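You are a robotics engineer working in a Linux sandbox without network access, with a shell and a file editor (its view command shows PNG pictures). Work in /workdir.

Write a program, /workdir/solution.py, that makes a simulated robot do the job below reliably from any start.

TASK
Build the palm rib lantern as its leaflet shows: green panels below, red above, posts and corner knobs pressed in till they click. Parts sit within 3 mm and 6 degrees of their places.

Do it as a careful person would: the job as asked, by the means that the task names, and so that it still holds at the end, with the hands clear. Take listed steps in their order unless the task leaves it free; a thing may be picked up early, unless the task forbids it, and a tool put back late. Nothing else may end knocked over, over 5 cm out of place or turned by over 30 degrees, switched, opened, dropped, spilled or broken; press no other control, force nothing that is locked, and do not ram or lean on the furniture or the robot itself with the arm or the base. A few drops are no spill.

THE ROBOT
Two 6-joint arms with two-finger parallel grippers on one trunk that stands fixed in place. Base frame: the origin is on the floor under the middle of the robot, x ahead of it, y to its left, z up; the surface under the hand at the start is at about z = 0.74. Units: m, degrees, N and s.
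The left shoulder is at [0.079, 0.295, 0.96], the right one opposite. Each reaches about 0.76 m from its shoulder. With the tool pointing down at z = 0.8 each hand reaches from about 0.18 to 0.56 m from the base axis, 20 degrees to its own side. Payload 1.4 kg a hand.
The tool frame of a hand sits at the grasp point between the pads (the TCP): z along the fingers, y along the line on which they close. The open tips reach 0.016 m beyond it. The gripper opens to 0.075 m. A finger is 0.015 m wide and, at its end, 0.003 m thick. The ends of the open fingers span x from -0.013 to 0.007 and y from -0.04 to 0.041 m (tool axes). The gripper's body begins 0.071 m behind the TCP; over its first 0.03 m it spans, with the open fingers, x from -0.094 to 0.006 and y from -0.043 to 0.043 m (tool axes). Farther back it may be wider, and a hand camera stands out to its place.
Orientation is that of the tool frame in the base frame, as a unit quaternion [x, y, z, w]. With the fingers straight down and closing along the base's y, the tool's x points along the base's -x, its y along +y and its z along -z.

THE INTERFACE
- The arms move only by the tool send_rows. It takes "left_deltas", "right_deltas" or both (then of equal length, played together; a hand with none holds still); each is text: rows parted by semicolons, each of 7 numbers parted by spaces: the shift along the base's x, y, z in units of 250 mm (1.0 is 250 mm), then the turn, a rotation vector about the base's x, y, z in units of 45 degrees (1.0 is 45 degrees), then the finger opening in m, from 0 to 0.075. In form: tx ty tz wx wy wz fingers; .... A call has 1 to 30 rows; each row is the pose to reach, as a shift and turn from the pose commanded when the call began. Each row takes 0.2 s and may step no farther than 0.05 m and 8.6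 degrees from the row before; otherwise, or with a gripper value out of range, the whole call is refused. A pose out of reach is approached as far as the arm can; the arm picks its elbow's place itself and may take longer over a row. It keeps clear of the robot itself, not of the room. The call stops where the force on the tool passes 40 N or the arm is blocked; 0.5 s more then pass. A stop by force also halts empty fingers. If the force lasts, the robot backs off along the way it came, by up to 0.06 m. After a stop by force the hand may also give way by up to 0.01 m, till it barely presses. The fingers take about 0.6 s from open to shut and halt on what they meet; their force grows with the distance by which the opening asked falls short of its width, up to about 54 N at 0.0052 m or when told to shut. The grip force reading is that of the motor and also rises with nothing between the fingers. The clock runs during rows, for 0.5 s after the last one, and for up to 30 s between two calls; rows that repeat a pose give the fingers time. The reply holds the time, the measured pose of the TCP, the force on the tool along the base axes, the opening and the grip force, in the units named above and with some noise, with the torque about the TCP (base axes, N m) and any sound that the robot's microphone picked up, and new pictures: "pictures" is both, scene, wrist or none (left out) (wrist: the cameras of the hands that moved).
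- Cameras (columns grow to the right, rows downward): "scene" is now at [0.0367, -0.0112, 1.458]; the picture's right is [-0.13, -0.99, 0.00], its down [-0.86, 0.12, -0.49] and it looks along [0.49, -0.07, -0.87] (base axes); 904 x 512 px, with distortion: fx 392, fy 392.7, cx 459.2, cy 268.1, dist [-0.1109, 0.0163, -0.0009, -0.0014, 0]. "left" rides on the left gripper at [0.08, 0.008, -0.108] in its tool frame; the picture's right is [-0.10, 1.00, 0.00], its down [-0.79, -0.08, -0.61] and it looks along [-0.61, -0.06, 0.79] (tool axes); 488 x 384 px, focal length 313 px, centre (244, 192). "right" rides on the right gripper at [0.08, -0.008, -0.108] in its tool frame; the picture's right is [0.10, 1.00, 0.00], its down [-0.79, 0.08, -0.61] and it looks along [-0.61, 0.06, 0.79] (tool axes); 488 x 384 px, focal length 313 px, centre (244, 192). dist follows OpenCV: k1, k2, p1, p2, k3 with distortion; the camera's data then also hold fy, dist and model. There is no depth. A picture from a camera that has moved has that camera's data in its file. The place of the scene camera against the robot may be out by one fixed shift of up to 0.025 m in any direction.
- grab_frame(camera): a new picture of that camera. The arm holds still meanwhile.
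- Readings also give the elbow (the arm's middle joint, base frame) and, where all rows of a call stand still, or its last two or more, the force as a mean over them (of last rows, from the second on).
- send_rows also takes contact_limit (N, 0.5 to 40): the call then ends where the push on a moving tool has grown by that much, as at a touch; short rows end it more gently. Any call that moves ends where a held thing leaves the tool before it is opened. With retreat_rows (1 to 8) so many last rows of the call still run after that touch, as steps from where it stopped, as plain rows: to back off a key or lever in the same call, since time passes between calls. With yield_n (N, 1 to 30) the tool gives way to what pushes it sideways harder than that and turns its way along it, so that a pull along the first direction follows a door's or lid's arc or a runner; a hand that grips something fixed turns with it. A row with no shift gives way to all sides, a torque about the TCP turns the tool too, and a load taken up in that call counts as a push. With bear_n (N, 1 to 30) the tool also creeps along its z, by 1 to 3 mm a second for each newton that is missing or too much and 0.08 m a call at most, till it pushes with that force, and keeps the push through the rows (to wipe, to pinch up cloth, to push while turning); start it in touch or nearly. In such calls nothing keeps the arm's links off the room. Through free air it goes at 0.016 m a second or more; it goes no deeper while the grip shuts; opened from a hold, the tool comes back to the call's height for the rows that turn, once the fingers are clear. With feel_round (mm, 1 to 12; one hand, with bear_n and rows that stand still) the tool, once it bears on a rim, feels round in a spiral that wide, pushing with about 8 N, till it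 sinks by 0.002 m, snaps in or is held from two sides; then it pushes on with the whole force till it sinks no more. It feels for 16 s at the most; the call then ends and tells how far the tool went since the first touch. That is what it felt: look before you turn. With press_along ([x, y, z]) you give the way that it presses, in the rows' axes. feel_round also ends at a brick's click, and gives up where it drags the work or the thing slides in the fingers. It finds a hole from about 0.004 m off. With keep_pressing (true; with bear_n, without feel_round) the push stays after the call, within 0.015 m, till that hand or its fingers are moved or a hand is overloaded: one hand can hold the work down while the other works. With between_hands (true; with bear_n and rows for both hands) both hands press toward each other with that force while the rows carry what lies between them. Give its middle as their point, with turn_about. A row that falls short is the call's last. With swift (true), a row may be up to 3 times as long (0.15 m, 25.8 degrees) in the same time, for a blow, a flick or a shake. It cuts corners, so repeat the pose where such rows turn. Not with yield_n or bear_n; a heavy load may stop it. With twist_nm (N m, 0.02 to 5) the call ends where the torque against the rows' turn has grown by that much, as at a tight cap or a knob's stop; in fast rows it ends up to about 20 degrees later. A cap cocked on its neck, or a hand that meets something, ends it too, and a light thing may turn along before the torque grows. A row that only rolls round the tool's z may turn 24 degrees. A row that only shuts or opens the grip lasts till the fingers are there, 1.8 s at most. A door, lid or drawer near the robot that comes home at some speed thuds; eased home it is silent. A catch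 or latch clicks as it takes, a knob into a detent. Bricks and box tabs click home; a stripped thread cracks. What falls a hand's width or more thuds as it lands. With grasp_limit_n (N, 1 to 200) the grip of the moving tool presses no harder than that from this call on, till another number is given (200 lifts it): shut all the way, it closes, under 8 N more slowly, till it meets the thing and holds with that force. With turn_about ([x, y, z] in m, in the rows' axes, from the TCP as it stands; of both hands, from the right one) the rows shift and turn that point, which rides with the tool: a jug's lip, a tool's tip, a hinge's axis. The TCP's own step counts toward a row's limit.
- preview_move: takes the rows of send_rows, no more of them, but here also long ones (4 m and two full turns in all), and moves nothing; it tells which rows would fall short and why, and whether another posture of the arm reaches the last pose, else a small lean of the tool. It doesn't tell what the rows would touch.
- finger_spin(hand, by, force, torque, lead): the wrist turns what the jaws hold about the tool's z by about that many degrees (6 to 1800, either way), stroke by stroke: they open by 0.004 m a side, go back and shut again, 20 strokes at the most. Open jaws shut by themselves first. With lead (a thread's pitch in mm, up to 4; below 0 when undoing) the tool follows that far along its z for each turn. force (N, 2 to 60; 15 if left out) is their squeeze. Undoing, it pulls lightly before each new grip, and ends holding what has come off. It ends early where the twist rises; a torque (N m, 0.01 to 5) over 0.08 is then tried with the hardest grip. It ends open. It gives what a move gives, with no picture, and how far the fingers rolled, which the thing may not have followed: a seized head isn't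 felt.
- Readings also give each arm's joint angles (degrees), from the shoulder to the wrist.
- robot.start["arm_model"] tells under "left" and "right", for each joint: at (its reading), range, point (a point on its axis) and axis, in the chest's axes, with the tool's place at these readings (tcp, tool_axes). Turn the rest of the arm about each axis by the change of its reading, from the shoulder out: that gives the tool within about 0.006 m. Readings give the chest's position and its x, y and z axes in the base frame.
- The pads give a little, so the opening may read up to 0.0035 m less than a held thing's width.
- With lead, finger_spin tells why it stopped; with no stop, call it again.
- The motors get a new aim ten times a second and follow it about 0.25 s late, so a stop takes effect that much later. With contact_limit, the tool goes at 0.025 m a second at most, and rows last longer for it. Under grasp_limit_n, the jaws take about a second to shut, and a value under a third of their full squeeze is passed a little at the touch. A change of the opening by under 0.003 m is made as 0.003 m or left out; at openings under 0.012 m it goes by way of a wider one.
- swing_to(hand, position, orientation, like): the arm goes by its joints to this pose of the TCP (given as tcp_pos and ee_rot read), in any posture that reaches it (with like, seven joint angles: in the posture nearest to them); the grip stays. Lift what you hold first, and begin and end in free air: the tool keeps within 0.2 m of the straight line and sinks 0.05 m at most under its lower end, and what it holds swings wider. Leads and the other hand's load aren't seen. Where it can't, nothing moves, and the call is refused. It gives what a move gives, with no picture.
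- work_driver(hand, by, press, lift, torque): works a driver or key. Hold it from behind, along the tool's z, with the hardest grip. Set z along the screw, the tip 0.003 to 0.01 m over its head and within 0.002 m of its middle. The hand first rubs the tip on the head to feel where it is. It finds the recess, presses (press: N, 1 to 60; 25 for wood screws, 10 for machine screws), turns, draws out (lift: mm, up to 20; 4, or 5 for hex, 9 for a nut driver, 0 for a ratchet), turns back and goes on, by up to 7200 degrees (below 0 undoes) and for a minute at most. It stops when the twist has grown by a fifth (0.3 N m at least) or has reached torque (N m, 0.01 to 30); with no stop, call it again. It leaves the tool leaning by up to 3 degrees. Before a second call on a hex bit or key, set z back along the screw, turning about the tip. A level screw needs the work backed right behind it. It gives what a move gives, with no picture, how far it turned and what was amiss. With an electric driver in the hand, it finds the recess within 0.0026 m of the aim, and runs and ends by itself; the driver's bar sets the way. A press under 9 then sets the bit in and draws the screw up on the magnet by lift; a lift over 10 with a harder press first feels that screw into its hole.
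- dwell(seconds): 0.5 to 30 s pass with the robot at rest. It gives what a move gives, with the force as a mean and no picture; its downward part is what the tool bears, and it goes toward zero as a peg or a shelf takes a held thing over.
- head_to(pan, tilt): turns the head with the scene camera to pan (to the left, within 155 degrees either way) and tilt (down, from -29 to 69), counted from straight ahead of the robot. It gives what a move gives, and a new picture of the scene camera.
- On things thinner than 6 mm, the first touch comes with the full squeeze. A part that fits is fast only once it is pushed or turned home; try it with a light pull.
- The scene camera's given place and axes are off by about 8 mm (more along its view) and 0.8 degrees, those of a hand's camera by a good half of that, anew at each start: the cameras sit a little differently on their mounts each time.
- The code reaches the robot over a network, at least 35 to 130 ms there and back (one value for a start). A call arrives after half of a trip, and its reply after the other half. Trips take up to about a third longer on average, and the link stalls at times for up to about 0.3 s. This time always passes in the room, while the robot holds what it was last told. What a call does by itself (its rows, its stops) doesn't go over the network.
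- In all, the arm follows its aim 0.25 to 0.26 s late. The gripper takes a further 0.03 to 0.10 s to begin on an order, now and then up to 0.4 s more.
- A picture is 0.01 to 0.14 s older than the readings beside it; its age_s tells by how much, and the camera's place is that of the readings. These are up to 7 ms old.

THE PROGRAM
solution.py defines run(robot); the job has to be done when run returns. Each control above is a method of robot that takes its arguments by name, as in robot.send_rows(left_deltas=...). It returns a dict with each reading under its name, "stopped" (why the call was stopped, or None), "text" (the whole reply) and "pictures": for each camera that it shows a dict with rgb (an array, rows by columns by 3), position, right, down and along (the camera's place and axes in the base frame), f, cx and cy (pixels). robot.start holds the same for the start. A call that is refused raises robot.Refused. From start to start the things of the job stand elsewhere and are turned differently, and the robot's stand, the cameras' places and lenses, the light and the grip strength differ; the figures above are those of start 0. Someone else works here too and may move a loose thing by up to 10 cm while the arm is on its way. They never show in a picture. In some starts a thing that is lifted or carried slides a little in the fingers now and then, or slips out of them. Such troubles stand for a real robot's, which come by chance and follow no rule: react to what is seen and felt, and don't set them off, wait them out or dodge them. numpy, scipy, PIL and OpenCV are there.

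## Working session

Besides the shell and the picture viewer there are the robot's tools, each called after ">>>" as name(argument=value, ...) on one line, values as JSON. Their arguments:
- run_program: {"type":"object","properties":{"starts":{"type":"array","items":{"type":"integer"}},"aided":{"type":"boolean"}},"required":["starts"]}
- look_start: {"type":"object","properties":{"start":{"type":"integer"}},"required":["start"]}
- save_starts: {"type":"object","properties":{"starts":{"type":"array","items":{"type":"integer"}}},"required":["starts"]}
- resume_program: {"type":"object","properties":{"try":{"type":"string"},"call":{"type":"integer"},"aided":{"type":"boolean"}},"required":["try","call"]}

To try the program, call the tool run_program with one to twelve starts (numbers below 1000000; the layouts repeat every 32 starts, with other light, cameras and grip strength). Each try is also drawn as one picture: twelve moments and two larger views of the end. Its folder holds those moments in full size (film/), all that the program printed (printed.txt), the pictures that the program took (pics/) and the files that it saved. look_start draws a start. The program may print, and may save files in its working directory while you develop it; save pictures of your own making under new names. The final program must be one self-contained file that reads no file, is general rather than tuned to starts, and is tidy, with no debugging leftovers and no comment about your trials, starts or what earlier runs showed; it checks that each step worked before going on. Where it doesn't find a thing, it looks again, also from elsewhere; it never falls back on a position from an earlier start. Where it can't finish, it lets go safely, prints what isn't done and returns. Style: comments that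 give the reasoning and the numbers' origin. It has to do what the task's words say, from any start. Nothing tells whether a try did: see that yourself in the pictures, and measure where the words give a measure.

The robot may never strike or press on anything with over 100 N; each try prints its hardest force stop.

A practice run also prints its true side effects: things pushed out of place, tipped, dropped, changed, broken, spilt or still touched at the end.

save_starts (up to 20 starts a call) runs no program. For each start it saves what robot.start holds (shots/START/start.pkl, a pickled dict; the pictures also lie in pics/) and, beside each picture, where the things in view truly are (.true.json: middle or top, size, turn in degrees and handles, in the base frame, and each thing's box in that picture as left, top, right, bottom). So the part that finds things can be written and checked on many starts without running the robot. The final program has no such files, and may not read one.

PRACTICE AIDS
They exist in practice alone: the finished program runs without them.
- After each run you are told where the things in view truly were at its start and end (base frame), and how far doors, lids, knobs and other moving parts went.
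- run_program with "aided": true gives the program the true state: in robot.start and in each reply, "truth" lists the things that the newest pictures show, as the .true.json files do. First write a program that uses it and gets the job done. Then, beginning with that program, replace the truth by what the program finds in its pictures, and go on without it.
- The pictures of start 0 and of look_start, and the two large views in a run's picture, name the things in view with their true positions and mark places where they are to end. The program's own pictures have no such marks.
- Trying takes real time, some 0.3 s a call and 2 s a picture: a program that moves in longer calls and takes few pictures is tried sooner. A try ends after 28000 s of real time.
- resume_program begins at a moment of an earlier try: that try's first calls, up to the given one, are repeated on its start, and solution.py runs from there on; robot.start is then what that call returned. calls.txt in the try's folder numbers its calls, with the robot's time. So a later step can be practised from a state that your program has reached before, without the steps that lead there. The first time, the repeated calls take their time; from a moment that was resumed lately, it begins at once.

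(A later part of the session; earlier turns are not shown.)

>>> run_program(starts=[18,19,20,21,22,23,24,25,26,27,30,31], aided=true)

```text
start 18: the program ran to its end; ended at 2595 s after 879 calls; force stops 1, the hardest at 52 N; side effects: none; picture: runs/030_start18/film.png
truly, at the start (base frame, m): lantern base middle [0.366, -0.033, 0.752], turned -87.0 degrees; candle cup middle [0.491, 0.067, 0.751], turned -155.0 degrees; battery candle middle [0.393, -0.147, 0.771], turned -94.0 degrees; green woven panel middle [0.285, 0.269, 0.776], turned -90.0 degrees; green woven panel middle [0.335, 0.141, 0.776], turned -90.0 degrees; green woven panel middle [0.435, 0.269, 0.776], turned -90.0 degrees; green woven panel middle [0.385, 0.141, 0.776], turned -90.0 degrees; red woven panel middle [0.335, 0.269, 0.776], turned -90.0 degrees; red woven panel middle [0.285, 0.141, 0.776], turned -90.0 degrees; red woven panel middle [0.385, 0.269, 0.776], turned -90.0 degrees; red woven panel middle [0.435, 0.141, 0.776], turned -90.0 degrees; top frame middle [0.286, -0.494, 0.745], turned 75.0 degrees; lantern roof middle [0.283, -0.25, 0.765], turned 48.0 degrees; grooved post middle [0.45, -0.235, 0.829], turned -90.0 degrees; corner knob middle [0.47, -0.18, 0.752], turned 57.0 degrees; grooved post middle [0.45, -0.285, 0.829], turned -90.0 degrees
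truly, at the end (base frame, m): lantern base middle [0.339, -0.022, 0.752], turned -91.0 degrees; green woven panel middle [0.281, -0.021, 0.794], turned -91.0 degrees; green woven panel middle [0.397, -0.022, 0.794], turned -91.0 degrees; green woven panel middle [0.339, -0.08, 0.794], turned -1.0 degrees; red woven panel middle [0.338, -0.079, 0.854], turned -1.0 degrees; red woven panel middle [0.339, 0.036, 0.854], turned -1.0 degrees; red woven panel middle [0.281, -0.021, 0.854], turned -91.0 degrees; red woven panel middle [0.397, -0.022, 0.854], turned -91.0 degrees; top frame middle [0.339, -0.022, 0.891], turned 179.0 degrees; lantern roof middle [0.339, -0.022, 0.913], turned -1.0 degrees; grooved post middle [0.398, 0.035, 0.829], turned -91.0 degrees; corner knob middle [0.398, 0.035, 0.908], turned 38.0 degrees; grooved post middle [0.397, -0.081, 0.829], turned -91.0 degrees; corner knob middle [0.282, 0.037, 0.908], turned -7.0 degrees; grooved post middle [0.282, 0.037, 0.829], turned -1.0 degrees; corner knob middle [0.397, -0.081, 0.908], turned 105.0 degrees

start 19: the program ran to its end; ended at 2400 s after 808 calls; force stops 0; side effects: none; picture: runs/030_start19/film.png
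truly, at the start (base frame, m): lantern base middle [0.364, 0.168, 0.752], turned -60.0 degrees; candle cup middle [0.284, 0.366, 0.751], turned -38.0 degrees; battery candle middle [0.525, 0.143, 0.771], turned -77.0 degrees; green woven panel middle [0.335, 0.469, 0.776], turned -90.0 degrees; green woven panel middle [0.385, 0.341, 0.776], turned -90.0 degrees; green woven panel middle [0.485, 0.469, 0.776], turned -90.0 degrees; green woven panel middle [0.435, 0.341, 0.776], turned -90.0 degrees; red woven panel middle [0.385, 0.469, 0.776], turned -90.0 degrees; red woven panel middle [0.335, 0.341, 0.776], turned -90.0 degrees; red woven panel middle [0.435, 0.469, 0.776], turned -90.0 degrees; red woven panel middle [0.485, 0.341, 0.776], turned -90.0 degrees; top frame middle [0.316, -0.243, 0.745], turned 87.0 degrees; lantern roof middle [0.366, -0.024, 0.765], turned -137.0 degrees; grooved post middle [0.5, -0.035, 0.829], turned -90.0 degrees; corner knob middle [0.579, 0.138, 0.752], turned 101.0 degrees; grooved post middle [0.5, -0.085, 0.829], turned -90.0 degrees
truly, at the end (base frame, m): lantern base middle [0.346, 0.009, 0.752], turned -89.0 degrees; green woven panel middle [0.288, 0.007, 0.794], turned 91.0 degrees; green woven panel middle [0.345, 0.067, 0.794], turned -179.0 degrees; red woven panel middle [0.345, 0.067, 0.854], turned -178.0 degrees; red woven panel middle [0.289, 0.008, 0.854], turned 91.0 degrees; top frame middle [0.346, 0.009, 0.891], turned -178.0 degrees; lantern roof middle [0.346, 0.009, 0.913], turned -88.0 degrees; corner knob middle [0.403, 0.068, 0.908], turned 87.0 degrees; grooved post middle [0.403, 0.068, 0.829], turned 1.0 degrees; corner knob middle [0.29, -0.051, 0.908], turned 147.0 degrees; grooved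 post middle [0.29, -0.051, 0.829], turned 1.0 degrees; corner knob middle [0.406, -0.048, 0.908], turned -75.0 degrees; grooved post middle [0.287, 0.065, 0.829], turned 1.0 degrees; corner knob middle [0.287, 0.065, 0.908], turned 98.0 degrees

start 20: the program crashed; ended at 0 s after 1 calls; force stops 0; side effects: none; picture: runs/030_start20/film.png
truly, at the start (base frame, m): lantern base middle [0.486, -0.067, 0.752], turned -97.0 degrees; candle cup middle [0.274, 0.136, 0.751], turned -144.0 degrees; battery candle middle [0.333, -0.021, 0.771], turned -81.0 degrees; green woven panel middle [0.335, 0.269, 0.776], turned -90.0 degrees; green woven panel middle [0.385, 0.141, 0.776], turned -90.0 degrees; green woven panel middle [0.485, 0.269, 0.776], turned -90.0 degrees; green woven panel middle [0.435, 0.141, 0.776], turned -90.0 degrees; red woven panel middle [0.385, 0.269, 0.776], turned -90.0 degrees; red woven panel middle [0.335, 0.141, 0.776], turned -90.0 degrees; red woven panel middle [0.435, 0.269, 0.776], turned -90.0 degrees; red woven panel middle [0.485, 0.141, 0.776], turned -90.0 degrees; top frame middle [0.343, -0.456, 0.745], turned -92.0 degrees; lantern roof middle [0.327, -0.179, 0.765], turned 86.0 degrees; grooved post middle [0.5, -0.235, 0.829], turned -90.0 degrees; corner knob middle [0.409, 0.051, 0.752], turned -156.0 degrees; grooved post middle [0.5, -0.285, 0.829], turned -90.0 degrees
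truly, at the end (base frame, m): lantern base middle [0.486, -0.067, 0.752], turned -97.0 degrees; candle cup middle [0.274, 0.136, 0.751], turned -144.0 degrees; battery candle middle [0.333, -0.021, 0.771], turned -81.0 degrees; green woven panel middle [0.335, 0.269, 0.776], turned -90.0 degrees; green woven panel middle [0.385, 0.141, 0.776], turned -90.0 degrees; green woven panel middle [0.485, 0.269, 0.776], turned -90.0 degrees; green woven panel middle [0.435, 0.141, 0.776], turned -90.0 degrees; red woven panel middle [0.385, 0.269, 0.776], turned -90.0 degrees; red woven panel middle [0.335, 0.141, 0.776], turned -90.0 degrees; red woven panel middle [0.435, 0.269, 0.776], turned -90.0 degrees; red woven panel middle [0.485, 0.141, 0.776], turned -90.0 degrees; top frame middle [0.343, -0.456, 0.745], turned -92.0 degrees; lantern roof middle [0.327, -0.179, 0.765], turned 86.0 degrees; grooved post middle [0.5, -0.235, 0.829], turned -90.0 degrees; corner knob middle [0.409, 0.051, 0.752], turned -156.0 degrees; grooved post middle [0.5, -0.285, 0.829], turned -90.0 degrees
Traceback (most recent call last):
  File "solution.py", line 2235, in run
    job = Job(Spy(robot)); job.prepare(); print(*[where(t) for t in job.loose()], 'lost', len(job.lost), sep='; ')
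                           ~~~~~~~~~~~^^
  File "solution.py", line 2087, in prepare
    self.survey()
    ~~~~~~~~~~~^^
  File "solution.py", line 1383, in survey
    self.park()
    ~~~~~~~~~^^
  File "solution.py", line 1278, in park
    arm.park()
    ~~~~~~~~^^
  File "solution.py", line 1241, in park
    self.travel(self.PARKED)
    ~~~~~~~~~~~^^^^^^^^^^^^^
  File "solution.py", line 1178, in travel
    reply = self.send(poses + poses[-1:] * 2, grip)
  File "solution.py", line 1131, in send
    reply = self.bench.call("send_rows", **{self.side + "_deltas": text}, **options)
  File "solution.py", line 1267, in call
    reply = getattr(self.robot, name)(**arguments)
  File "solution.py", line 2171, in f
    w0 = time.time(); o = getattr(s.r, name)(**kw); s.wait += time.time() - w0; s.n += 1; s.t = o.get('t', s.t); s.last = o
                          ~~~~~~~~~~~~~~~~~~^^^^^^
Refused: 0.0751 is not a number from 0 to 0.075

start 21: the program ran to its end; ended at 2432 s after 814 calls; force stops 0; side effects: none; picture: runs/030_start21/film.png
truly, at the start (base frame, m): lantern base middle [0.514, 0.13, 0.752], turned 173.0 degrees; candle cup middle [0.302, 0.122, 0.751], turned -133.0 degrees; battery candle middle [0.239, 0.273, 0.771], turned -12.0 degrees; green woven panel middle [0.335, 0.469, 0.776], turned -90.0 degrees; green woven panel middle [0.385, 0.341, 0.776], turned -90.0 degrees; green woven panel middle [0.485, 0.469, 0.776], turned -90.0 degrees; green woven panel middle [0.435, 0.341, 0.776], turned -90.0 degrees; red woven panel middle [0.385, 0.469, 0.776], turned -90.0 degrees; red woven panel middle [0.335, 0.341, 0.776], turned -90.0 degrees; red woven panel middle [0.435, 0.469, 0.776], turned -90.0 degrees; red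 woven panel middle [0.485, 0.341, 0.776], turned -90.0 degrees; top frame middle [0.291, -0.172, 0.745], turned -117.0 degrees; lantern roof middle [0.284, 0.01, 0.765], turned 168.0 degrees; grooved post middle [0.5, -0.035, 0.829], turned -90.0 degrees; corner knob middle [0.442, -0.066, 0.752], turned -31.0 degrees; grooved post middle [0.5, -0.085, 0.829], turned -90.0 degrees
truly, at the end (base frame, m): lantern base middle [0.327, 0.058, 0.752], turned -178.0 degrees; green woven panel middle [0.269, 0.055, 0.794], turned 92.0 degrees; green woven panel middle [0.326, 0.115, 0.794], turned -178.0 degrees; red woven panel middle [0.269, 0.056, 0.854], turned 92.0 degrees; red woven panel middle [0.326, 0.115, 0.854], turned -178.0 degrees; top frame middle [0.327, 0.057, 0.891], turned -88.0 degrees; lantern roof middle [0.327, 0.058, 0.913], turned -178.0 degrees; corner knob middle [0.383, 0.117, 0.908], turned -16.0 degrees; grooved post middle [0.383, 0.117, 0.829], turned -88.0 degrees; corner knob middle [0.387, 0.001, 0.908], turned 121.0 degrees; grooved post middle [0.271, -0.002, 0.829], turned 2.0 degrees; corner knob middle [0.271, -0.002, 0.908], turned -65.0 degrees; grooved post middle [0.267, 0.114, 0.829], turned 2.0 degrees; corner knob middle [0.267, 0.114, 0.908], turned -8.0 degrees

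start 22: the program ran to its end; ended at 2786 s after 901 calls; force stops 0; side effects: ln knob3 is still touched; picture: runs/030_start22/film.png
truly, at the start (base frame, m): lantern base middle [0.501, 0.0, 0.752], turned 94.0 degrees; candle cup middle [0.238, 0.27, 0.751], turned 20.0 degrees; battery candle middle [0.23, 0.179, 0.771], turned 153.0 degrees; green woven panel middle [0.335, 0.319, 0.776], turned -90.0 degrees; green woven panel middle [0.385, 0.191, 0.776], turned -90.0 degrees; green woven panel middle [0.485, 0.319, 0.776], turned -90.0 degrees; green woven panel middle [0.435, 0.191, 0.776], turned -90.0 degrees; red woven panel middle [0.385, 0.319, 0.776], turned -90.0 degrees; red woven panel middle [0.335, 0.191, 0.776], turned -90.0 degrees; red woven panel middle [0.435, 0.319, 0.776], turned -90.0 degrees; red woven panel middle [0.485, 0.191, 0.776], turned -90.0 degrees; top frame middle [0.386, -0.301, 0.745], turned 174.0 degrees; lantern roof middle [0.28, 0.068, 0.765], turned 180.0 degrees; grooved post middle [0.5, -0.185, 0.829], turned -90.0 degrees; corner knob middle [0.358, 0.083, 0.752], turned -100.0 degrees; grooved post middle [0.5, -0.235, 0.829], turned -90.0 degrees
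truly, at the end (base frame, m): lantern base middle [0.293, -0.066, 0.791], turned 93.0 degrees; green woven panel middle [0.301, 0.002, 0.814], turned 179.0 degrees; green woven panel middle [0.36, -0.056, 0.814], turned -87.0 degrees; green woven panel middle [0.249, -0.053, 0.845], turned 93.0 degrees; green woven panel middle [0.307, -0.11, 0.845], turned -1.0 degrees; red woven panel middle [0.318, 0.018, 0.87], turned 179.0 degrees; red woven panel middle [0.376, -0.04, 0.87], turned -87.0 degrees; red woven panel middle [0.264, -0.037, 0.9], turned 93.0 degrees; red woven panel middle [0.323, -0.094, 0.9], turned -1.0 degrees; top frame middle [0.33, -0.028, 0.919], turned -87.0 degrees; lantern roof middle [0.479, -0.486, 0.765], turned 89.0 degrees; grooved post middle [0.372, -0.103, 0.862], turned -87.0 degrees; corner knob middle [0.318, 0.454, 0.752], turned -39.0 degrees; grooved post middle [0.366, 0.009, 0.832], turned -86.0 degrees; corner knob middle [0.387, 0.03, 0.905], turned -114.0 degrees; grooved post middle [0.26, -0.1, 0.893], turned -87.0 degrees

start 23: the program ran to its end; ended at 2171 s after 755 calls; force stops 0; side effects: none; picture: runs/030_start23/film.png
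truly, at the start (base frame, m): lantern base middle [0.495, 0.017, 0.752], turned -20.0 degrees; candle cup middle [0.274, 0.035, 0.751], turned 33.0 degrees; battery candle middle [0.375, -0.183, 0.771], turned -65.0 degrees; green woven panel middle [0.335, 0.319, 0.776], turned -90.0 degrees; green woven panel middle [0.385, 0.191, 0.776], turned -90.0 degrees; green woven panel middle [0.485, 0.319, 0.776], turned -90.0 degrees; green woven panel middle [0.435, 0.191, 0.776], turned -90.0 degrees; red woven panel middle [0.385, 0.319, 0.776], turned -90.0 degrees; red woven panel middle [0.335, 0.191, 0.776], turned -90.0 degrees; red woven panel middle [0.435, 0.319, 0.776], turned -90.0 degrees; red woven panel middle [0.485, 0.191, 0.776], turned -90.0 degrees; top frame middle [0.3, -0.413, 0.745], turned -170.0 degrees; lantern roof middle [0.26, -0.184, 0.765], turned -176.0 degrees; grooved post middle [0.5, -0.185, 0.829], turned -90.0 degrees; corner knob middle [0.443, -0.123, 0.752], turned -103.0 degrees; grooved post middle [0.5, -0.235, 0.829], turned -90.0 degrees
truly, at the end (base frame, m): lantern base middle [0.344, 0.005, 0.752], turned 1.0 degrees; green woven panel middle [0.343, 0.062, 0.794], turned -179.0 degrees; green woven panel middle [0.286, 0.004, 0.794], turned 91.0 degrees; red woven panel middle [0.342, 0.063, 0.854], turned -179.0 degrees; red woven panel middle [0.286, 0.004, 0.854], turned 91.0 degrees; top frame middle [0.344, 0.004, 0.891], turned -89.0 degrees; lantern roof middle [0.344, 0.004, 0.913], turned -179.0 degrees; corner knob middle [0.401, 0.064, 0.908], turned -87.0 degrees; grooved post middle [0.401, 0.064, 0.829], turned 1.0 degrees; corner knob middle [0.285, 0.062, 0.908], turned -35.0 degrees; grooved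 post middle [0.287, -0.054, 0.829], turned 1.0 degrees; corner knob middle [0.403, -0.052, 0.908], turned 127.0 degrees; grooved post middle [0.285, 0.062, 0.829], turned 1.0 degrees; corner knob middle [0.287, -0.054, 0.908], turned 129.0 degrees

start 24: the program ran to its end; ended at 2233 s after 781 calls; force stops 0; side effects: none; picture: runs/030_start24/film.png
truly, at the start (base frame, m): lantern base middle [0.535, 0.12, 0.752], turned 14.0 degrees; candle cup middle [0.303, 0.318, 0.751], turned 65.0 degrees; battery candle middle [0.511, -0.037, 0.771], turned -89.0 degrees; green woven panel middle [0.385, 0.419, 0.776], turned -90.0 degrees; green woven panel middle [0.435, 0.291, 0.776], turned -90.0 degrees; green woven panel middle [0.535, 0.419, 0.776], turned -90.0 degrees; green woven panel middle [0.485, 0.291, 0.776], turned -90.0 degrees; red woven panel middle [0.435, 0.419, 0.776], turned -90.0 degrees; red woven panel middle [0.385, 0.291, 0.776], turned -90.0 degrees; red woven panel middle [0.485, 0.419, 0.776], turned -90.0 degrees; red woven panel middle [0.535, 0.291, 0.776], turned -90.0 degrees; top frame middle [0.353, -0.342, 0.745], turned -109.0 degrees; lantern roof middle [0.336, 0.003, 0.765], turned -60.0 degrees; grooved post middle [0.55, -0.085, 0.829], turned -90.0 degrees; corner knob middle [0.31, -0.096, 0.752], turned 173.0 degrees; grooved post middle [0.55, -0.135, 0.829], turned -90.0 degrees
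truly, at the end (base frame, m): lantern base middle [0.362, 0.036, 0.752], turned 1.0 degrees; green woven panel middle [0.304, 0.034, 0.794], turned 91.0 degrees; red woven panel middle [0.303, 0.035, 0.854], turned -89.0 degrees; top frame middle [0.361, 0.036, 0.891], turned 1.0 degrees; lantern roof middle [0.361, 0.036, 0.913], turned 1.0 degrees; corner knob middle [0.302, 0.093, 0.908], turned 174.0 degrees; grooved post middle [0.305, -0.023, 0.829], turned 1.0 degrees; corner knob middle [0.421, -0.021, 0.908], turned 53.0 degrees; grooved post middle [0.302, 0.093, 0.829], turned 1.0 degrees; corner knob middle [0.418, 0.095, 0.908], turned -140.0 degrees; corner knob middle [0.305, -0.023, 0.908], turned 87.0 degrees

start 25: the program ran to its end; ended at 2838 s after 976 calls; force stops 0; side effects: none; picture: runs/030_start25/film.png
truly, at the start (base frame, m): lantern base middle [0.41, 0.084, 0.752], turned 82.0 degrees; candle cup middle [0.231, 0.165, 0.751], turned -132.0 degrees; battery candle middle [0.229, 0.021, 0.771], turned -131.0 degrees; green woven panel middle [0.335, 0.369, 0.776], turned -90.0 degrees; green woven panel middle [0.385, 0.241, 0.776], turned -90.0 degrees; green woven panel middle [0.485, 0.369, 0.776], turned -90.0 degrees; green woven panel middle [0.435, 0.241, 0.776], turned -90.0 degrees; red woven panel middle [0.385, 0.369, 0.776], turned -90.0 degrees; red woven panel middle [0.335, 0.241, 0.776], turned -90.0 degrees; red woven panel middle [0.435, 0.369, 0.776], turned -90.0 degrees; red woven panel middle [0.485, 0.241, 0.776], turned -90.0 degrees; top frame middle [0.333, -0.335, 0.745], turned -106.0 degrees; lantern roof middle [0.372, -0.086, 0.765], turned -86.0 degrees; grooved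 post middle [0.5, -0.135, 0.829], turned -90.0 degrees; corner knob middle [0.524, 0.088, 0.752], turned -87.0 degrees; grooved post middle [0.5, -0.185, 0.829], turned -90.0 degrees
truly, at the end (base frame, m): lantern base middle [0.338, 0.045, 0.752], turned 90.0 degrees; green woven panel middle [0.338, 0.102, 0.794], turned 0.0 degrees; green woven panel middle [0.281, 0.045, 0.794], turned 90.0 degrees; red woven panel middle [0.28, 0.045, 0.854], turned 90.0 degrees; red woven panel middle [0.338, 0.102, 0.854], turned 0.0 degrees; top frame middle [0.338, 0.045, 0.891], turned -90.0 degrees; lantern roof middle [0.338, 0.046, 0.913], turned 0.0 degrees; grooved post middle [0.396, 0.102, 0.829], turned -91.0 degrees; corner knob middle [0.396, 0.102, 0.908], turned -134.0 degrees; corner knob middle [0.28, -0.013, 0.908], turned 146.0 degrees; grooved post middle [0.28, 0.103, 0.829], turned 0.0 degrees; corner knob middle [0.28, 0.103, 0.908], turned -94.0 degrees; grooved post middle [0.28, -0.013, 0.829], turned 0.0 degrees; corner knob middle [0.396, -0.014, 0.908], turned 168.0 degrees

start 26: the program ran to its end; ended at 390 s after 186 calls; force stops 0; side effects: none; picture: runs/030_start26/film.png
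truly, at the start (base frame, m): lantern base middle [0.404, 0.108, 0.752], turned -170.0 degrees; candle cup middle [0.213, 0.38, 0.751], turned 155.0 degrees; battery candle middle [0.214, 0.229, 0.771], turned 124.0 degrees; green woven panel middle [0.285, 0.419, 0.776], turned -90.0 degrees; green woven panel middle [0.335, 0.291, 0.776], turned -90.0 degrees; green woven panel middle [0.435, 0.419, 0.776], turned -90.0 degrees; green woven panel middle [0.385, 0.291, 0.776], turned -90.0 degrees; red woven panel middle [0.335, 0.419, 0.776], turned -90.0 degrees; red woven panel middle [0.285, 0.291, 0.776], turned -90.0 degrees; red woven panel middle [0.385, 0.419, 0.776], turned -90.0 degrees; red woven panel middle [0.435, 0.291, 0.776], turned -90.0 degrees; top frame middle [0.292, -0.322, 0.745], turned 162.0 degrees; lantern roof middle [0.316, -0.127, 0.765], turned 54.0 degrees; grooved post middle [0.45, -0.085, 0.829], turned -90.0 degrees; corner knob middle [0.534, 0.028, 0.752], turned -103.0 degrees; grooved post middle [0.45, -0.135, 0.829], turned -90.0 degrees
truly, at the end (base frame, m): lantern base middle [0.349, 0.059, 0.752], turned -177.0 degrees; candle cup middle [0.213, 0.38, 0.751], turned 155.0 degrees; battery candle middle [0.214, 0.229, 0.771], turned 124.0 degrees; green woven panel middle [0.285, 0.419, 0.776], turned -90.0 degrees; green woven panel middle [0.335, 0.291, 0.776], turned -90.0 degrees; green woven panel middle [0.435, 0.419, 0.776], turned -90.0 degrees; green woven panel middle [0.385, 0.291, 0.776], turned -90.0 degrees; red woven panel middle [0.335, 0.419, 0.776], turned -90.0 degrees; red woven panel middle [0.285, 0.291, 0.776], turned -90.0 degrees; red woven panel middle [0.385, 0.419, 0.776], turned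 -90.0 degrees; red woven panel middle [0.435, 0.291, 0.776], turned -90.0 degrees; top frame middle [0.292, -0.322, 0.745], turned 162.0 degrees; lantern roof middle [0.316, -0.127, 0.765], turned 54.0 degrees; grooved post middle [0.45, -0.085, 0.829], turned -90.0 degrees; corner knob middle [0.534, 0.028, 0.752], turned -103.0 degrees; grooved post middle [0.45, -0.135, 0.829], turned -90.0 degrees

start 27: the program crashed; ended at 0 s after 1 calls; force stops 0; side effects: none; picture: runs/030_start27/film.png
truly, at the start (base frame, m): lantern base middle [0.464, 0.127, 0.752], turned 81.0 degrees; candle cup middle [0.268, 0.247, 0.751], turned -92.0 degrees; battery candle middle [0.31, 0.149, 0.771], turned 23.0 degrees; green woven panel middle [0.335, 0.419, 0.776], turned -90.0 degrees; green woven panel middle [0.385, 0.291, 0.776], turned -90.0 degrees; green woven panel middle [0.485, 0.419, 0.776], turned -90.0 degrees; green woven panel middle [0.435, 0.291, 0.776], turned -90.0 degrees; red woven panel middle [0.385, 0.419, 0.776], turned -90.0 degrees; red woven panel middle [0.335, 0.291, 0.776], turned -90.0 degrees; red woven panel middle [0.435, 0.419, 0.776], turned -90.0 degrees; red woven panel middle [0.485, 0.291, 0.776], turned -90.0 degrees; top frame middle [0.316, -0.279, 0.745], turned -95.0 degrees; lantern roof middle [0.296, -0.029, 0.765], turned 67.0 degrees; grooved post middle [0.5, -0.085, 0.829], turned -90.0 degrees; corner knob middle [0.252, 0.097, 0.752], turned -18.0 degrees; grooved post middle [0.5, -0.135, 0.829], turned -90.0 degrees
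truly, at the end (base frame, m): lantern base middle [0.464, 0.127, 0.752], turned 81.0 degrees; candle cup middle [0.268, 0.247, 0.751], turned -92.0 degrees; battery candle middle [0.31, 0.149, 0.771], turned 23.0 degrees; green woven panel middle [0.335, 0.419, 0.776], turned -90.0 degrees; green woven panel middle [0.385, 0.291, 0.776], turned -90.0 degrees; green woven panel middle [0.485, 0.419, 0.776], turned -90.0 degrees; green woven panel middle [0.435, 0.291, 0.776], turned -90.0 degrees; red woven panel middle [0.385, 0.419, 0.776], turned -90.0 degrees; red woven panel middle [0.335, 0.291, 0.776], turned -90.0 degrees; red woven panel middle [0.435, 0.419, 0.776], turned -90.0 degrees; red woven panel middle [0.485, 0.291, 0.776], turned -90.0 degrees; top frame middle [0.316, -0.279, 0.745], turned -95.0 degrees; lantern roof middle [0.296, -0.029, 0.765], turned 67.0 degrees; grooved post middle [0.5, -0.085, 0.829], turned -90.0 degrees; corner knob middle [0.252, 0.097, 0.752], turned -18.0 degrees; grooved post middle [0.5, -0.135, 0.829], turned -90.0 degrees
Traceback (most recent call last):
  File "solution.py", line 2235, in run
    job = Job(Spy(robot)); job.prepare(); print(*[where(t) for t in job.loose()], 'lost', len(job.lost), sep='; ')
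                           ~~~~~~~~~~~^^
  File "solution.py", line 2087, in prepare
    self.survey()
    ~~~~~~~~~~~^^
  File "solution.py", line 1383, in survey
    self.park()
    ~~~~~~~~~^^
  File "solution.py", line 1278, in park
    arm.park()
    ~~~~~~~~^^
  File "solution.py", line 1241, in park
    self.travel(self.PARKED)
    ~~~~~~~~~~~^^^^^^^^^^^^^
  File "solution.py", line 1178, in travel
    reply = self.send(poses + poses[-1:] * 2, grip)
  File "solution.py", line 1131, in send
    reply = self.bench.call("send_rows", **{self.side + "_deltas": text}, **options)
  File "solution.py", line 1267, in call
    reply = getattr(self.robot, name)(**arguments)
  File "solution.py", line 2171, in f
    w0 = time.time(); o = getattr(s.r, name)(**kw); s.wait += time.time() - w0; s.n += 1; s.t = o.get('t', s.t); s.last = o
                          ~~~~~~~~~~~~~~~~~~^^^^^^
Refused: 0.0751 is not a number from 0 to 0.075

start 30: the program ran to its end; ended at 2224 s after 772 calls; force stops 0; side effects: none; picture: runs/030_start30/film.png
truly, at the start (base frame, m): lantern base middle [0.523, 0.068, 0.752], turned 78.0 degrees; candle cup middle [0.319, 0.341, 0.751], turned 100.0 degrees; battery candle middle [0.267, 0.219, 0.771], turned 152.0 degrees; green woven panel middle [0.385, 0.369, 0.776], turned -90.0 degrees; green woven panel middle [0.435, 0.241, 0.776], turned -90.0 degrees; green woven panel middle [0.535, 0.369, 0.776], turned -90.0 degrees; green woven panel middle [0.485, 0.241, 0.776], turned -90.0 degrees; red woven panel middle [0.435, 0.369, 0.776], turned -90.0 degrees; red woven panel middle [0.385, 0.241, 0.776], turned -90.0 degrees; red woven panel middle [0.485, 0.369, 0.776], turned -90.0 degrees; red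 woven panel middle [0.535, 0.241, 0.776], turned -90.0 degrees; top frame middle [0.364, -0.33, 0.745], turned -53.0 degrees; lantern roof middle [0.329, -0.012, 0.765], turned -121.0 degrees; grooved post middle [0.55, -0.135, 0.829], turned -90.0 degrees; corner knob middle [0.455, -0.083, 0.752], turned 152.0 degrees; grooved post middle [0.55, -0.185, 0.829], turned -90.0 degrees
truly, at the end (base frame, m): lantern base middle [0.335, 0.016, 0.752], turned 90.0 degrees; green woven panel middle [0.335, 0.073, 0.794], turned 179.0 degrees; green woven panel middle [0.277, 0.016, 0.794], turned 89.0 degrees; red woven panel middle [0.335, 0.074, 0.854], turned 179.0 degrees; red woven panel middle [0.277, 0.016, 0.854], turned -90.0 degrees; top frame middle [0.335, 0.015, 0.891], turned 0.0 degrees; lantern roof middle [0.335, 0.016, 0.913], turned -91.0 degrees; corner knob middle [0.393, -0.043, 0.908], turned -177.0 degrees; grooved post middle [0.393, 0.073, 0.829], turned 0.0 degrees; corner knob middle [0.393, 0.073, 0.908], turned 82.0 degrees; grooved post middle [0.277, -0.042, 0.829], turned 0.0 degrees; corner knob middle [0.277, 0.074, 0.908], turned -158.0 degrees; grooved post middle [0.277, 0.074, 0.829], turned -1.0 degrees; corner knob middle [0.277, -0.042, 0.908], turned 70.0 degrees

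start 31: the program crashed; ended at 55 s after 16 calls; force stops 0; side effects: none; picture: runs/030_start31/film.png
truly, at the start (base frame, m): lantern base middle [0.415, 0.089, 0.752], turned -85.0 degrees; candle cup middle [0.27, 0.084, 0.751], turned -37.0 degrees; battery candle middle [0.266, -0.124, 0.771], turned 95.0 degrees; green woven panel middle [0.335, 0.369, 0.776], turned -90.0 degrees; green woven panel middle [0.385, 0.241, 0.776], turned -90.0 degrees; green woven panel middle [0.485, 0.369, 0.776], turned -90.0 degrees; green woven panel middle [0.435, 0.241, 0.776], turned -90.0 degrees; red woven panel middle [0.385, 0.369, 0.776], turned -90.0 degrees; red woven panel middle [0.335, 0.241, 0.776], turned -90.0 degrees; red woven panel middle [0.435, 0.369, 0.776], turned -90.0 degrees; red woven panel middle [0.485, 0.241, 0.776], turned -90.0 degrees; top frame middle [0.358, -0.303, 0.745], turned 85.0 degrees; lantern roof middle [0.366, -0.094, 0.765], turned 178.0 degrees; grooved post middle [0.5, -0.135, 0.829], turned -90.0 degrees; corner knob middle [0.47, -0.069, 0.752], turned -113.0 degrees; grooved post middle [0.5, -0.185, 0.829], turned -90.0 degrees
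truly, at the end (base frame, m): lantern base middle [0.415, 0.089, 0.752], turned -85.0 degrees; candle cup middle [0.27, 0.084, 0.751], turned -37.0 degrees; battery candle middle [0.266, -0.124, 0.771], turned 95.0 degrees; green woven panel middle [0.335, 0.369, 0.776], turned -90.0 degrees; green woven panel middle [0.385, 0.241, 0.776], turned -90.0 degrees; green woven panel middle [0.485, 0.369, 0.776], turned -90.0 degrees; green woven panel middle [0.435, 0.241, 0.776], turned -90.0 degrees; red woven panel middle [0.385, 0.369, 0.776], turned -90.0 degrees; red woven panel middle [0.335, 0.241, 0.776], turned -90.0 degrees; red woven panel middle [0.435, 0.369, 0.776], turned -90.0 degrees; red woven panel middle [0.485, 0.241, 0.776], turned -90.0 degrees; top frame middle [0.358, -0.303, 0.745], turned 85.0 degrees; lantern roof middle [0.366, -0.094, 0.765], turned 178.0 degrees; grooved post middle [0.5, -0.135, 0.829], turned -90.0 degrees; corner knob middle [0.47, -0.069, 0.752], turned -113.0 degrees; grooved post middle [0.5, -0.185, 0.829], turned -90.0 degrees
Traceback (most recent call last):
  File "solution.py", line 2235, in run
    job = Job(Spy(robot)); job.prepare(); print(*[where(t) for t in job.loose()], 'lost', len(job.lost), sep='; ')
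                           ~~~~~~~~~~~^^
  File "solution.py", line 2090, in prepare
    self.calibrate(arm)
    ~~~~~~~~~~~~~~^^^^^
  File "solution.py", line 1472, in calibrate
    arm.travel(views[0], margin)
    ~~~~~~~~~~^^^^^^^^^^^^^^^^^^
  File "solution.py", line 1180, in travel
    raise Trouble(f"the {self.side} arm did not get all the way ({reply['stopped'] or 'out of reach'})")
<run_path>.Trouble: the right arm did not get all the way (out of reach)
```

```bash
cd /workdir; for s in 18 19 21 22 23 24 25 26 30 31; do echo "--- $s"; grep -n "Trouble\|stopped\|hangs\|lost:\|GAVE\|DONE\|reach\|thud\|False" runs/030_start$s/dev.txt | cut -c1-250 | head -24; done
```

```text
--- 18
75:   #224 send_rows {'stopped': 'stopped in row 26 (right hand): the force on the tool passed its limit at 52 N (the readings are from after the stop); the commanded pose is now the measured one'}
78:The post hangs 30 mm over its seat.
83:The post hangs 17 mm over its seat.
89:The post hangs 3 mm over its seat.
96:The post hangs 3 mm over its seat.
97:Trouble: the post does not go into its seat.
103:The post hangs 16 mm over its seat.
108:The post hangs 16 mm over its seat.
113:The post hangs 15 mm over its seat.
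118:The post hangs 15 mm over its seat.
119:Trouble: the post does not go into its seat.
333:ALL DONE
--- 19
305:ALL DONE
--- 21
304:ALL DONE
--- 22
238:   #614 send_rows {'stopped': 'stopped in row 4 (right hand): the held thing left the tool; the commanded pose is now the measured one'}
239:Trouble: the fingers stand 0 mm apart, so do not hold the top frame.
287:Trouble: the knob sits 4 mm off its seat.
292:  look #770 right left | knob [0.62, 0.28, 0.73, 0.36, 0.72, 0.33, 0.68, 0.33] [-0.8 -1.3  0.1 -0.5  0.4  0. ] | base [0.08, None, 0.79, None, 0.11, None, 0.47, None] False
293:Trouble: the base is not where it was.
294:  lost: ['base']
308:Trouble: the base is nowhere to be seen.
309:  lost: ['base']
323:Trouble: the base is nowhere to be seen.
324:  lost: ['base']
339:Trouble: the base is nowhere to be seen.
340:  lost: ['base']
352:Trouble: the base is nowhere to be seen.
353:GAVE UP no headway with the knob
--- 23
18:  look #42 left | cup [0.0, 0.01, 0.0, 0.01] False
19:Trouble: the cup is not where it was.
289:ALL DONE
--- 24
36:   #90 send_rows {'stopped': 'stopped in row 10 (left hand): the held thing left the tool; the commanded pose is now the measured one'}
37:Trouble: the fingers stand 29 mm apart, so do not hold the cup.
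300:ALL DONE
--- 25
109:The post hangs 16 mm over its seat.
114:The post hangs 15 mm over its seat.
152:Trouble: the green panel sits 3 mm off its seat.
157:  look #425 left right | green panel [0.71, 0.27, 0.47, 0.21, 0.69, 0.25, 0.58, 0.27] [-0.2 -4.6 -0.2 -2.8  0.2 -4.1] | base [0.0, 0.0, 0.0, None, 0.0, 0.0, 0.13, None] False
158:Trouble: the base is not where it was.
159:  lost: ['base']
164:   #444 send_rows {'heard': 'thud'}
174:The green panel hangs 118 mm over its seat.
182:The green panel hangs 117 mm over its seat.
190:The green panel hangs 117 mm over its seat.
198:The green panel hangs 116 mm over its seat.
199:Trouble: the green panel does not go into its seat.
383:ALL DONE
--- 26
44:   #115 send_rows {'left hand out of reach, approached as far as the arm can': "row 4 (row 4: the arm would meet the robot's body; short by 0.007 m and 0.0 degrees)"}
46:   #117 send_rows {'left hand out of reach, approached as far as the arm can': "row 1 (row 1: the arm would meet the robot's body; short by 0.004 m and 0.0 degrees)"}
48:   #119 send_rows {'left hand out of reach, approached as far as the arm can': "row 1 (row 1: the arm would meet the robot's body; short by 0.006 m and 0.0 degrees)"}
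49:Trouble: row 1 steps farther than a row can; nothing moved.
52:   #127 send_rows {'left hand out of reach, approached as far as the arm can': "row 4 (row 4: the arm would meet the robot's body; short by 0.01 m and 0.0 degrees)"}
54:   #129 send_rows {'left hand out of reach, approached as far as the arm can': "row 1 (row 1: the arm would meet the robot's body; short by 0.004 m and 0.0 degrees)"}
56:   #131 send_rows {'left hand out of reach, approached as far as the arm can': "row 1 (row 1: the arm would meet the robot's body; short by 0.005 m and 0.0 degrees)"}
57:Trouble: row 1 steps farther than a row can; nothing moved.
60:   #139 send_rows {'left hand out of reach, approached as far as the arm can': "row 4 (row 4: the arm would meet the robot's body; short by 0.005 m and 0.0 degrees)"}
62:   #141 send_rows {'left hand out of reach, approached as far as the arm can': "row 1 (row 1: the arm would meet the robot's body; short by 0.006 m and 0.0 degrees)"}
64:   #143 send_rows {'left hand out of reach, approached as far as the arm can': "row 1 (row 1: the arm would meet the robot's body; short by 0.005 m and 0.0 degrees)"}
65:Trouble: row 1 steps farther than a row can; nothing moved.
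68:   #151 send_rows {'left hand out of reach, approached as far as the arm can': "row 5 (row 5: the arm would meet the robot's body; short by 0.013 m and 0.0 degrees)"}
70:   #153 send_rows {'left hand out of reach, approached as far as the arm can': "row 1 (row 1: the arm would meet the robot's body; short by 0.007 m and 0.0 degrees)"}
72:   #155 send_rows {'left hand out of reach, approached as far as the arm can': "row 1 (row 1: the arm would meet the robot's body; short by 0.006 m and 0.0 degrees)"}
73:   #156 send_rows {'left hand out of reach, approached as far as the arm can': "row 1 (row 1: the arm would meet the robot's body; short by 0.049 m and 1.0 degrees)"}
74:Trouble: row 1 steps farther than a row can; nothing moved.
77:   #164 send_rows {'left hand out of reach, approached as far as the arm can': "row 4 (row 4: the arm would meet the robot's body; short by 0.006 m and 0.0 degrees)"}
79:   #166 send_rows {'left hand out of reach, approached as far as the arm can': "row 1 (row 1: the arm would meet the robot's body; short by 0.005 m and 0.0 degrees)"}
81:   #168 send_rows {'left hand out of reach, approached as far as the arm can': "row 1 (row 1: the arm would meet the robot's body; short by 0.004 m and 0.0 degrees)"}
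82:Trouble: row 1 steps farther than a row can; nothing moved.
85:   #176 send_rows {'left hand out of reach, approached as far as the arm can': "row 4 (row 4: the arm would meet the robot's body; short by 0.008 m and 0.0 degrees)"}
87:   #178 send_rows {'left hand out of reach, approached as far as the arm can': "row 1 (row 1: the arm would meet the robot's body; short by 0.004 m and 0.0 degrees)"}
89:   #180 send_rows {'left hand out of reach, approached as far as the arm can': "row 1 (row 1: the arm would meet the robot's body; short by 0.005 m and 0.0 degrees)"}
--- 30
296:ALL DONE
--- 31
6:   #16 send_rows {'right hand out of reach, approached as far as the arm can': 'row 3 (row 3: joint 4 at its end (1 is at the shoulder); short by 0.008 m and 0.0 degrees)'}
```

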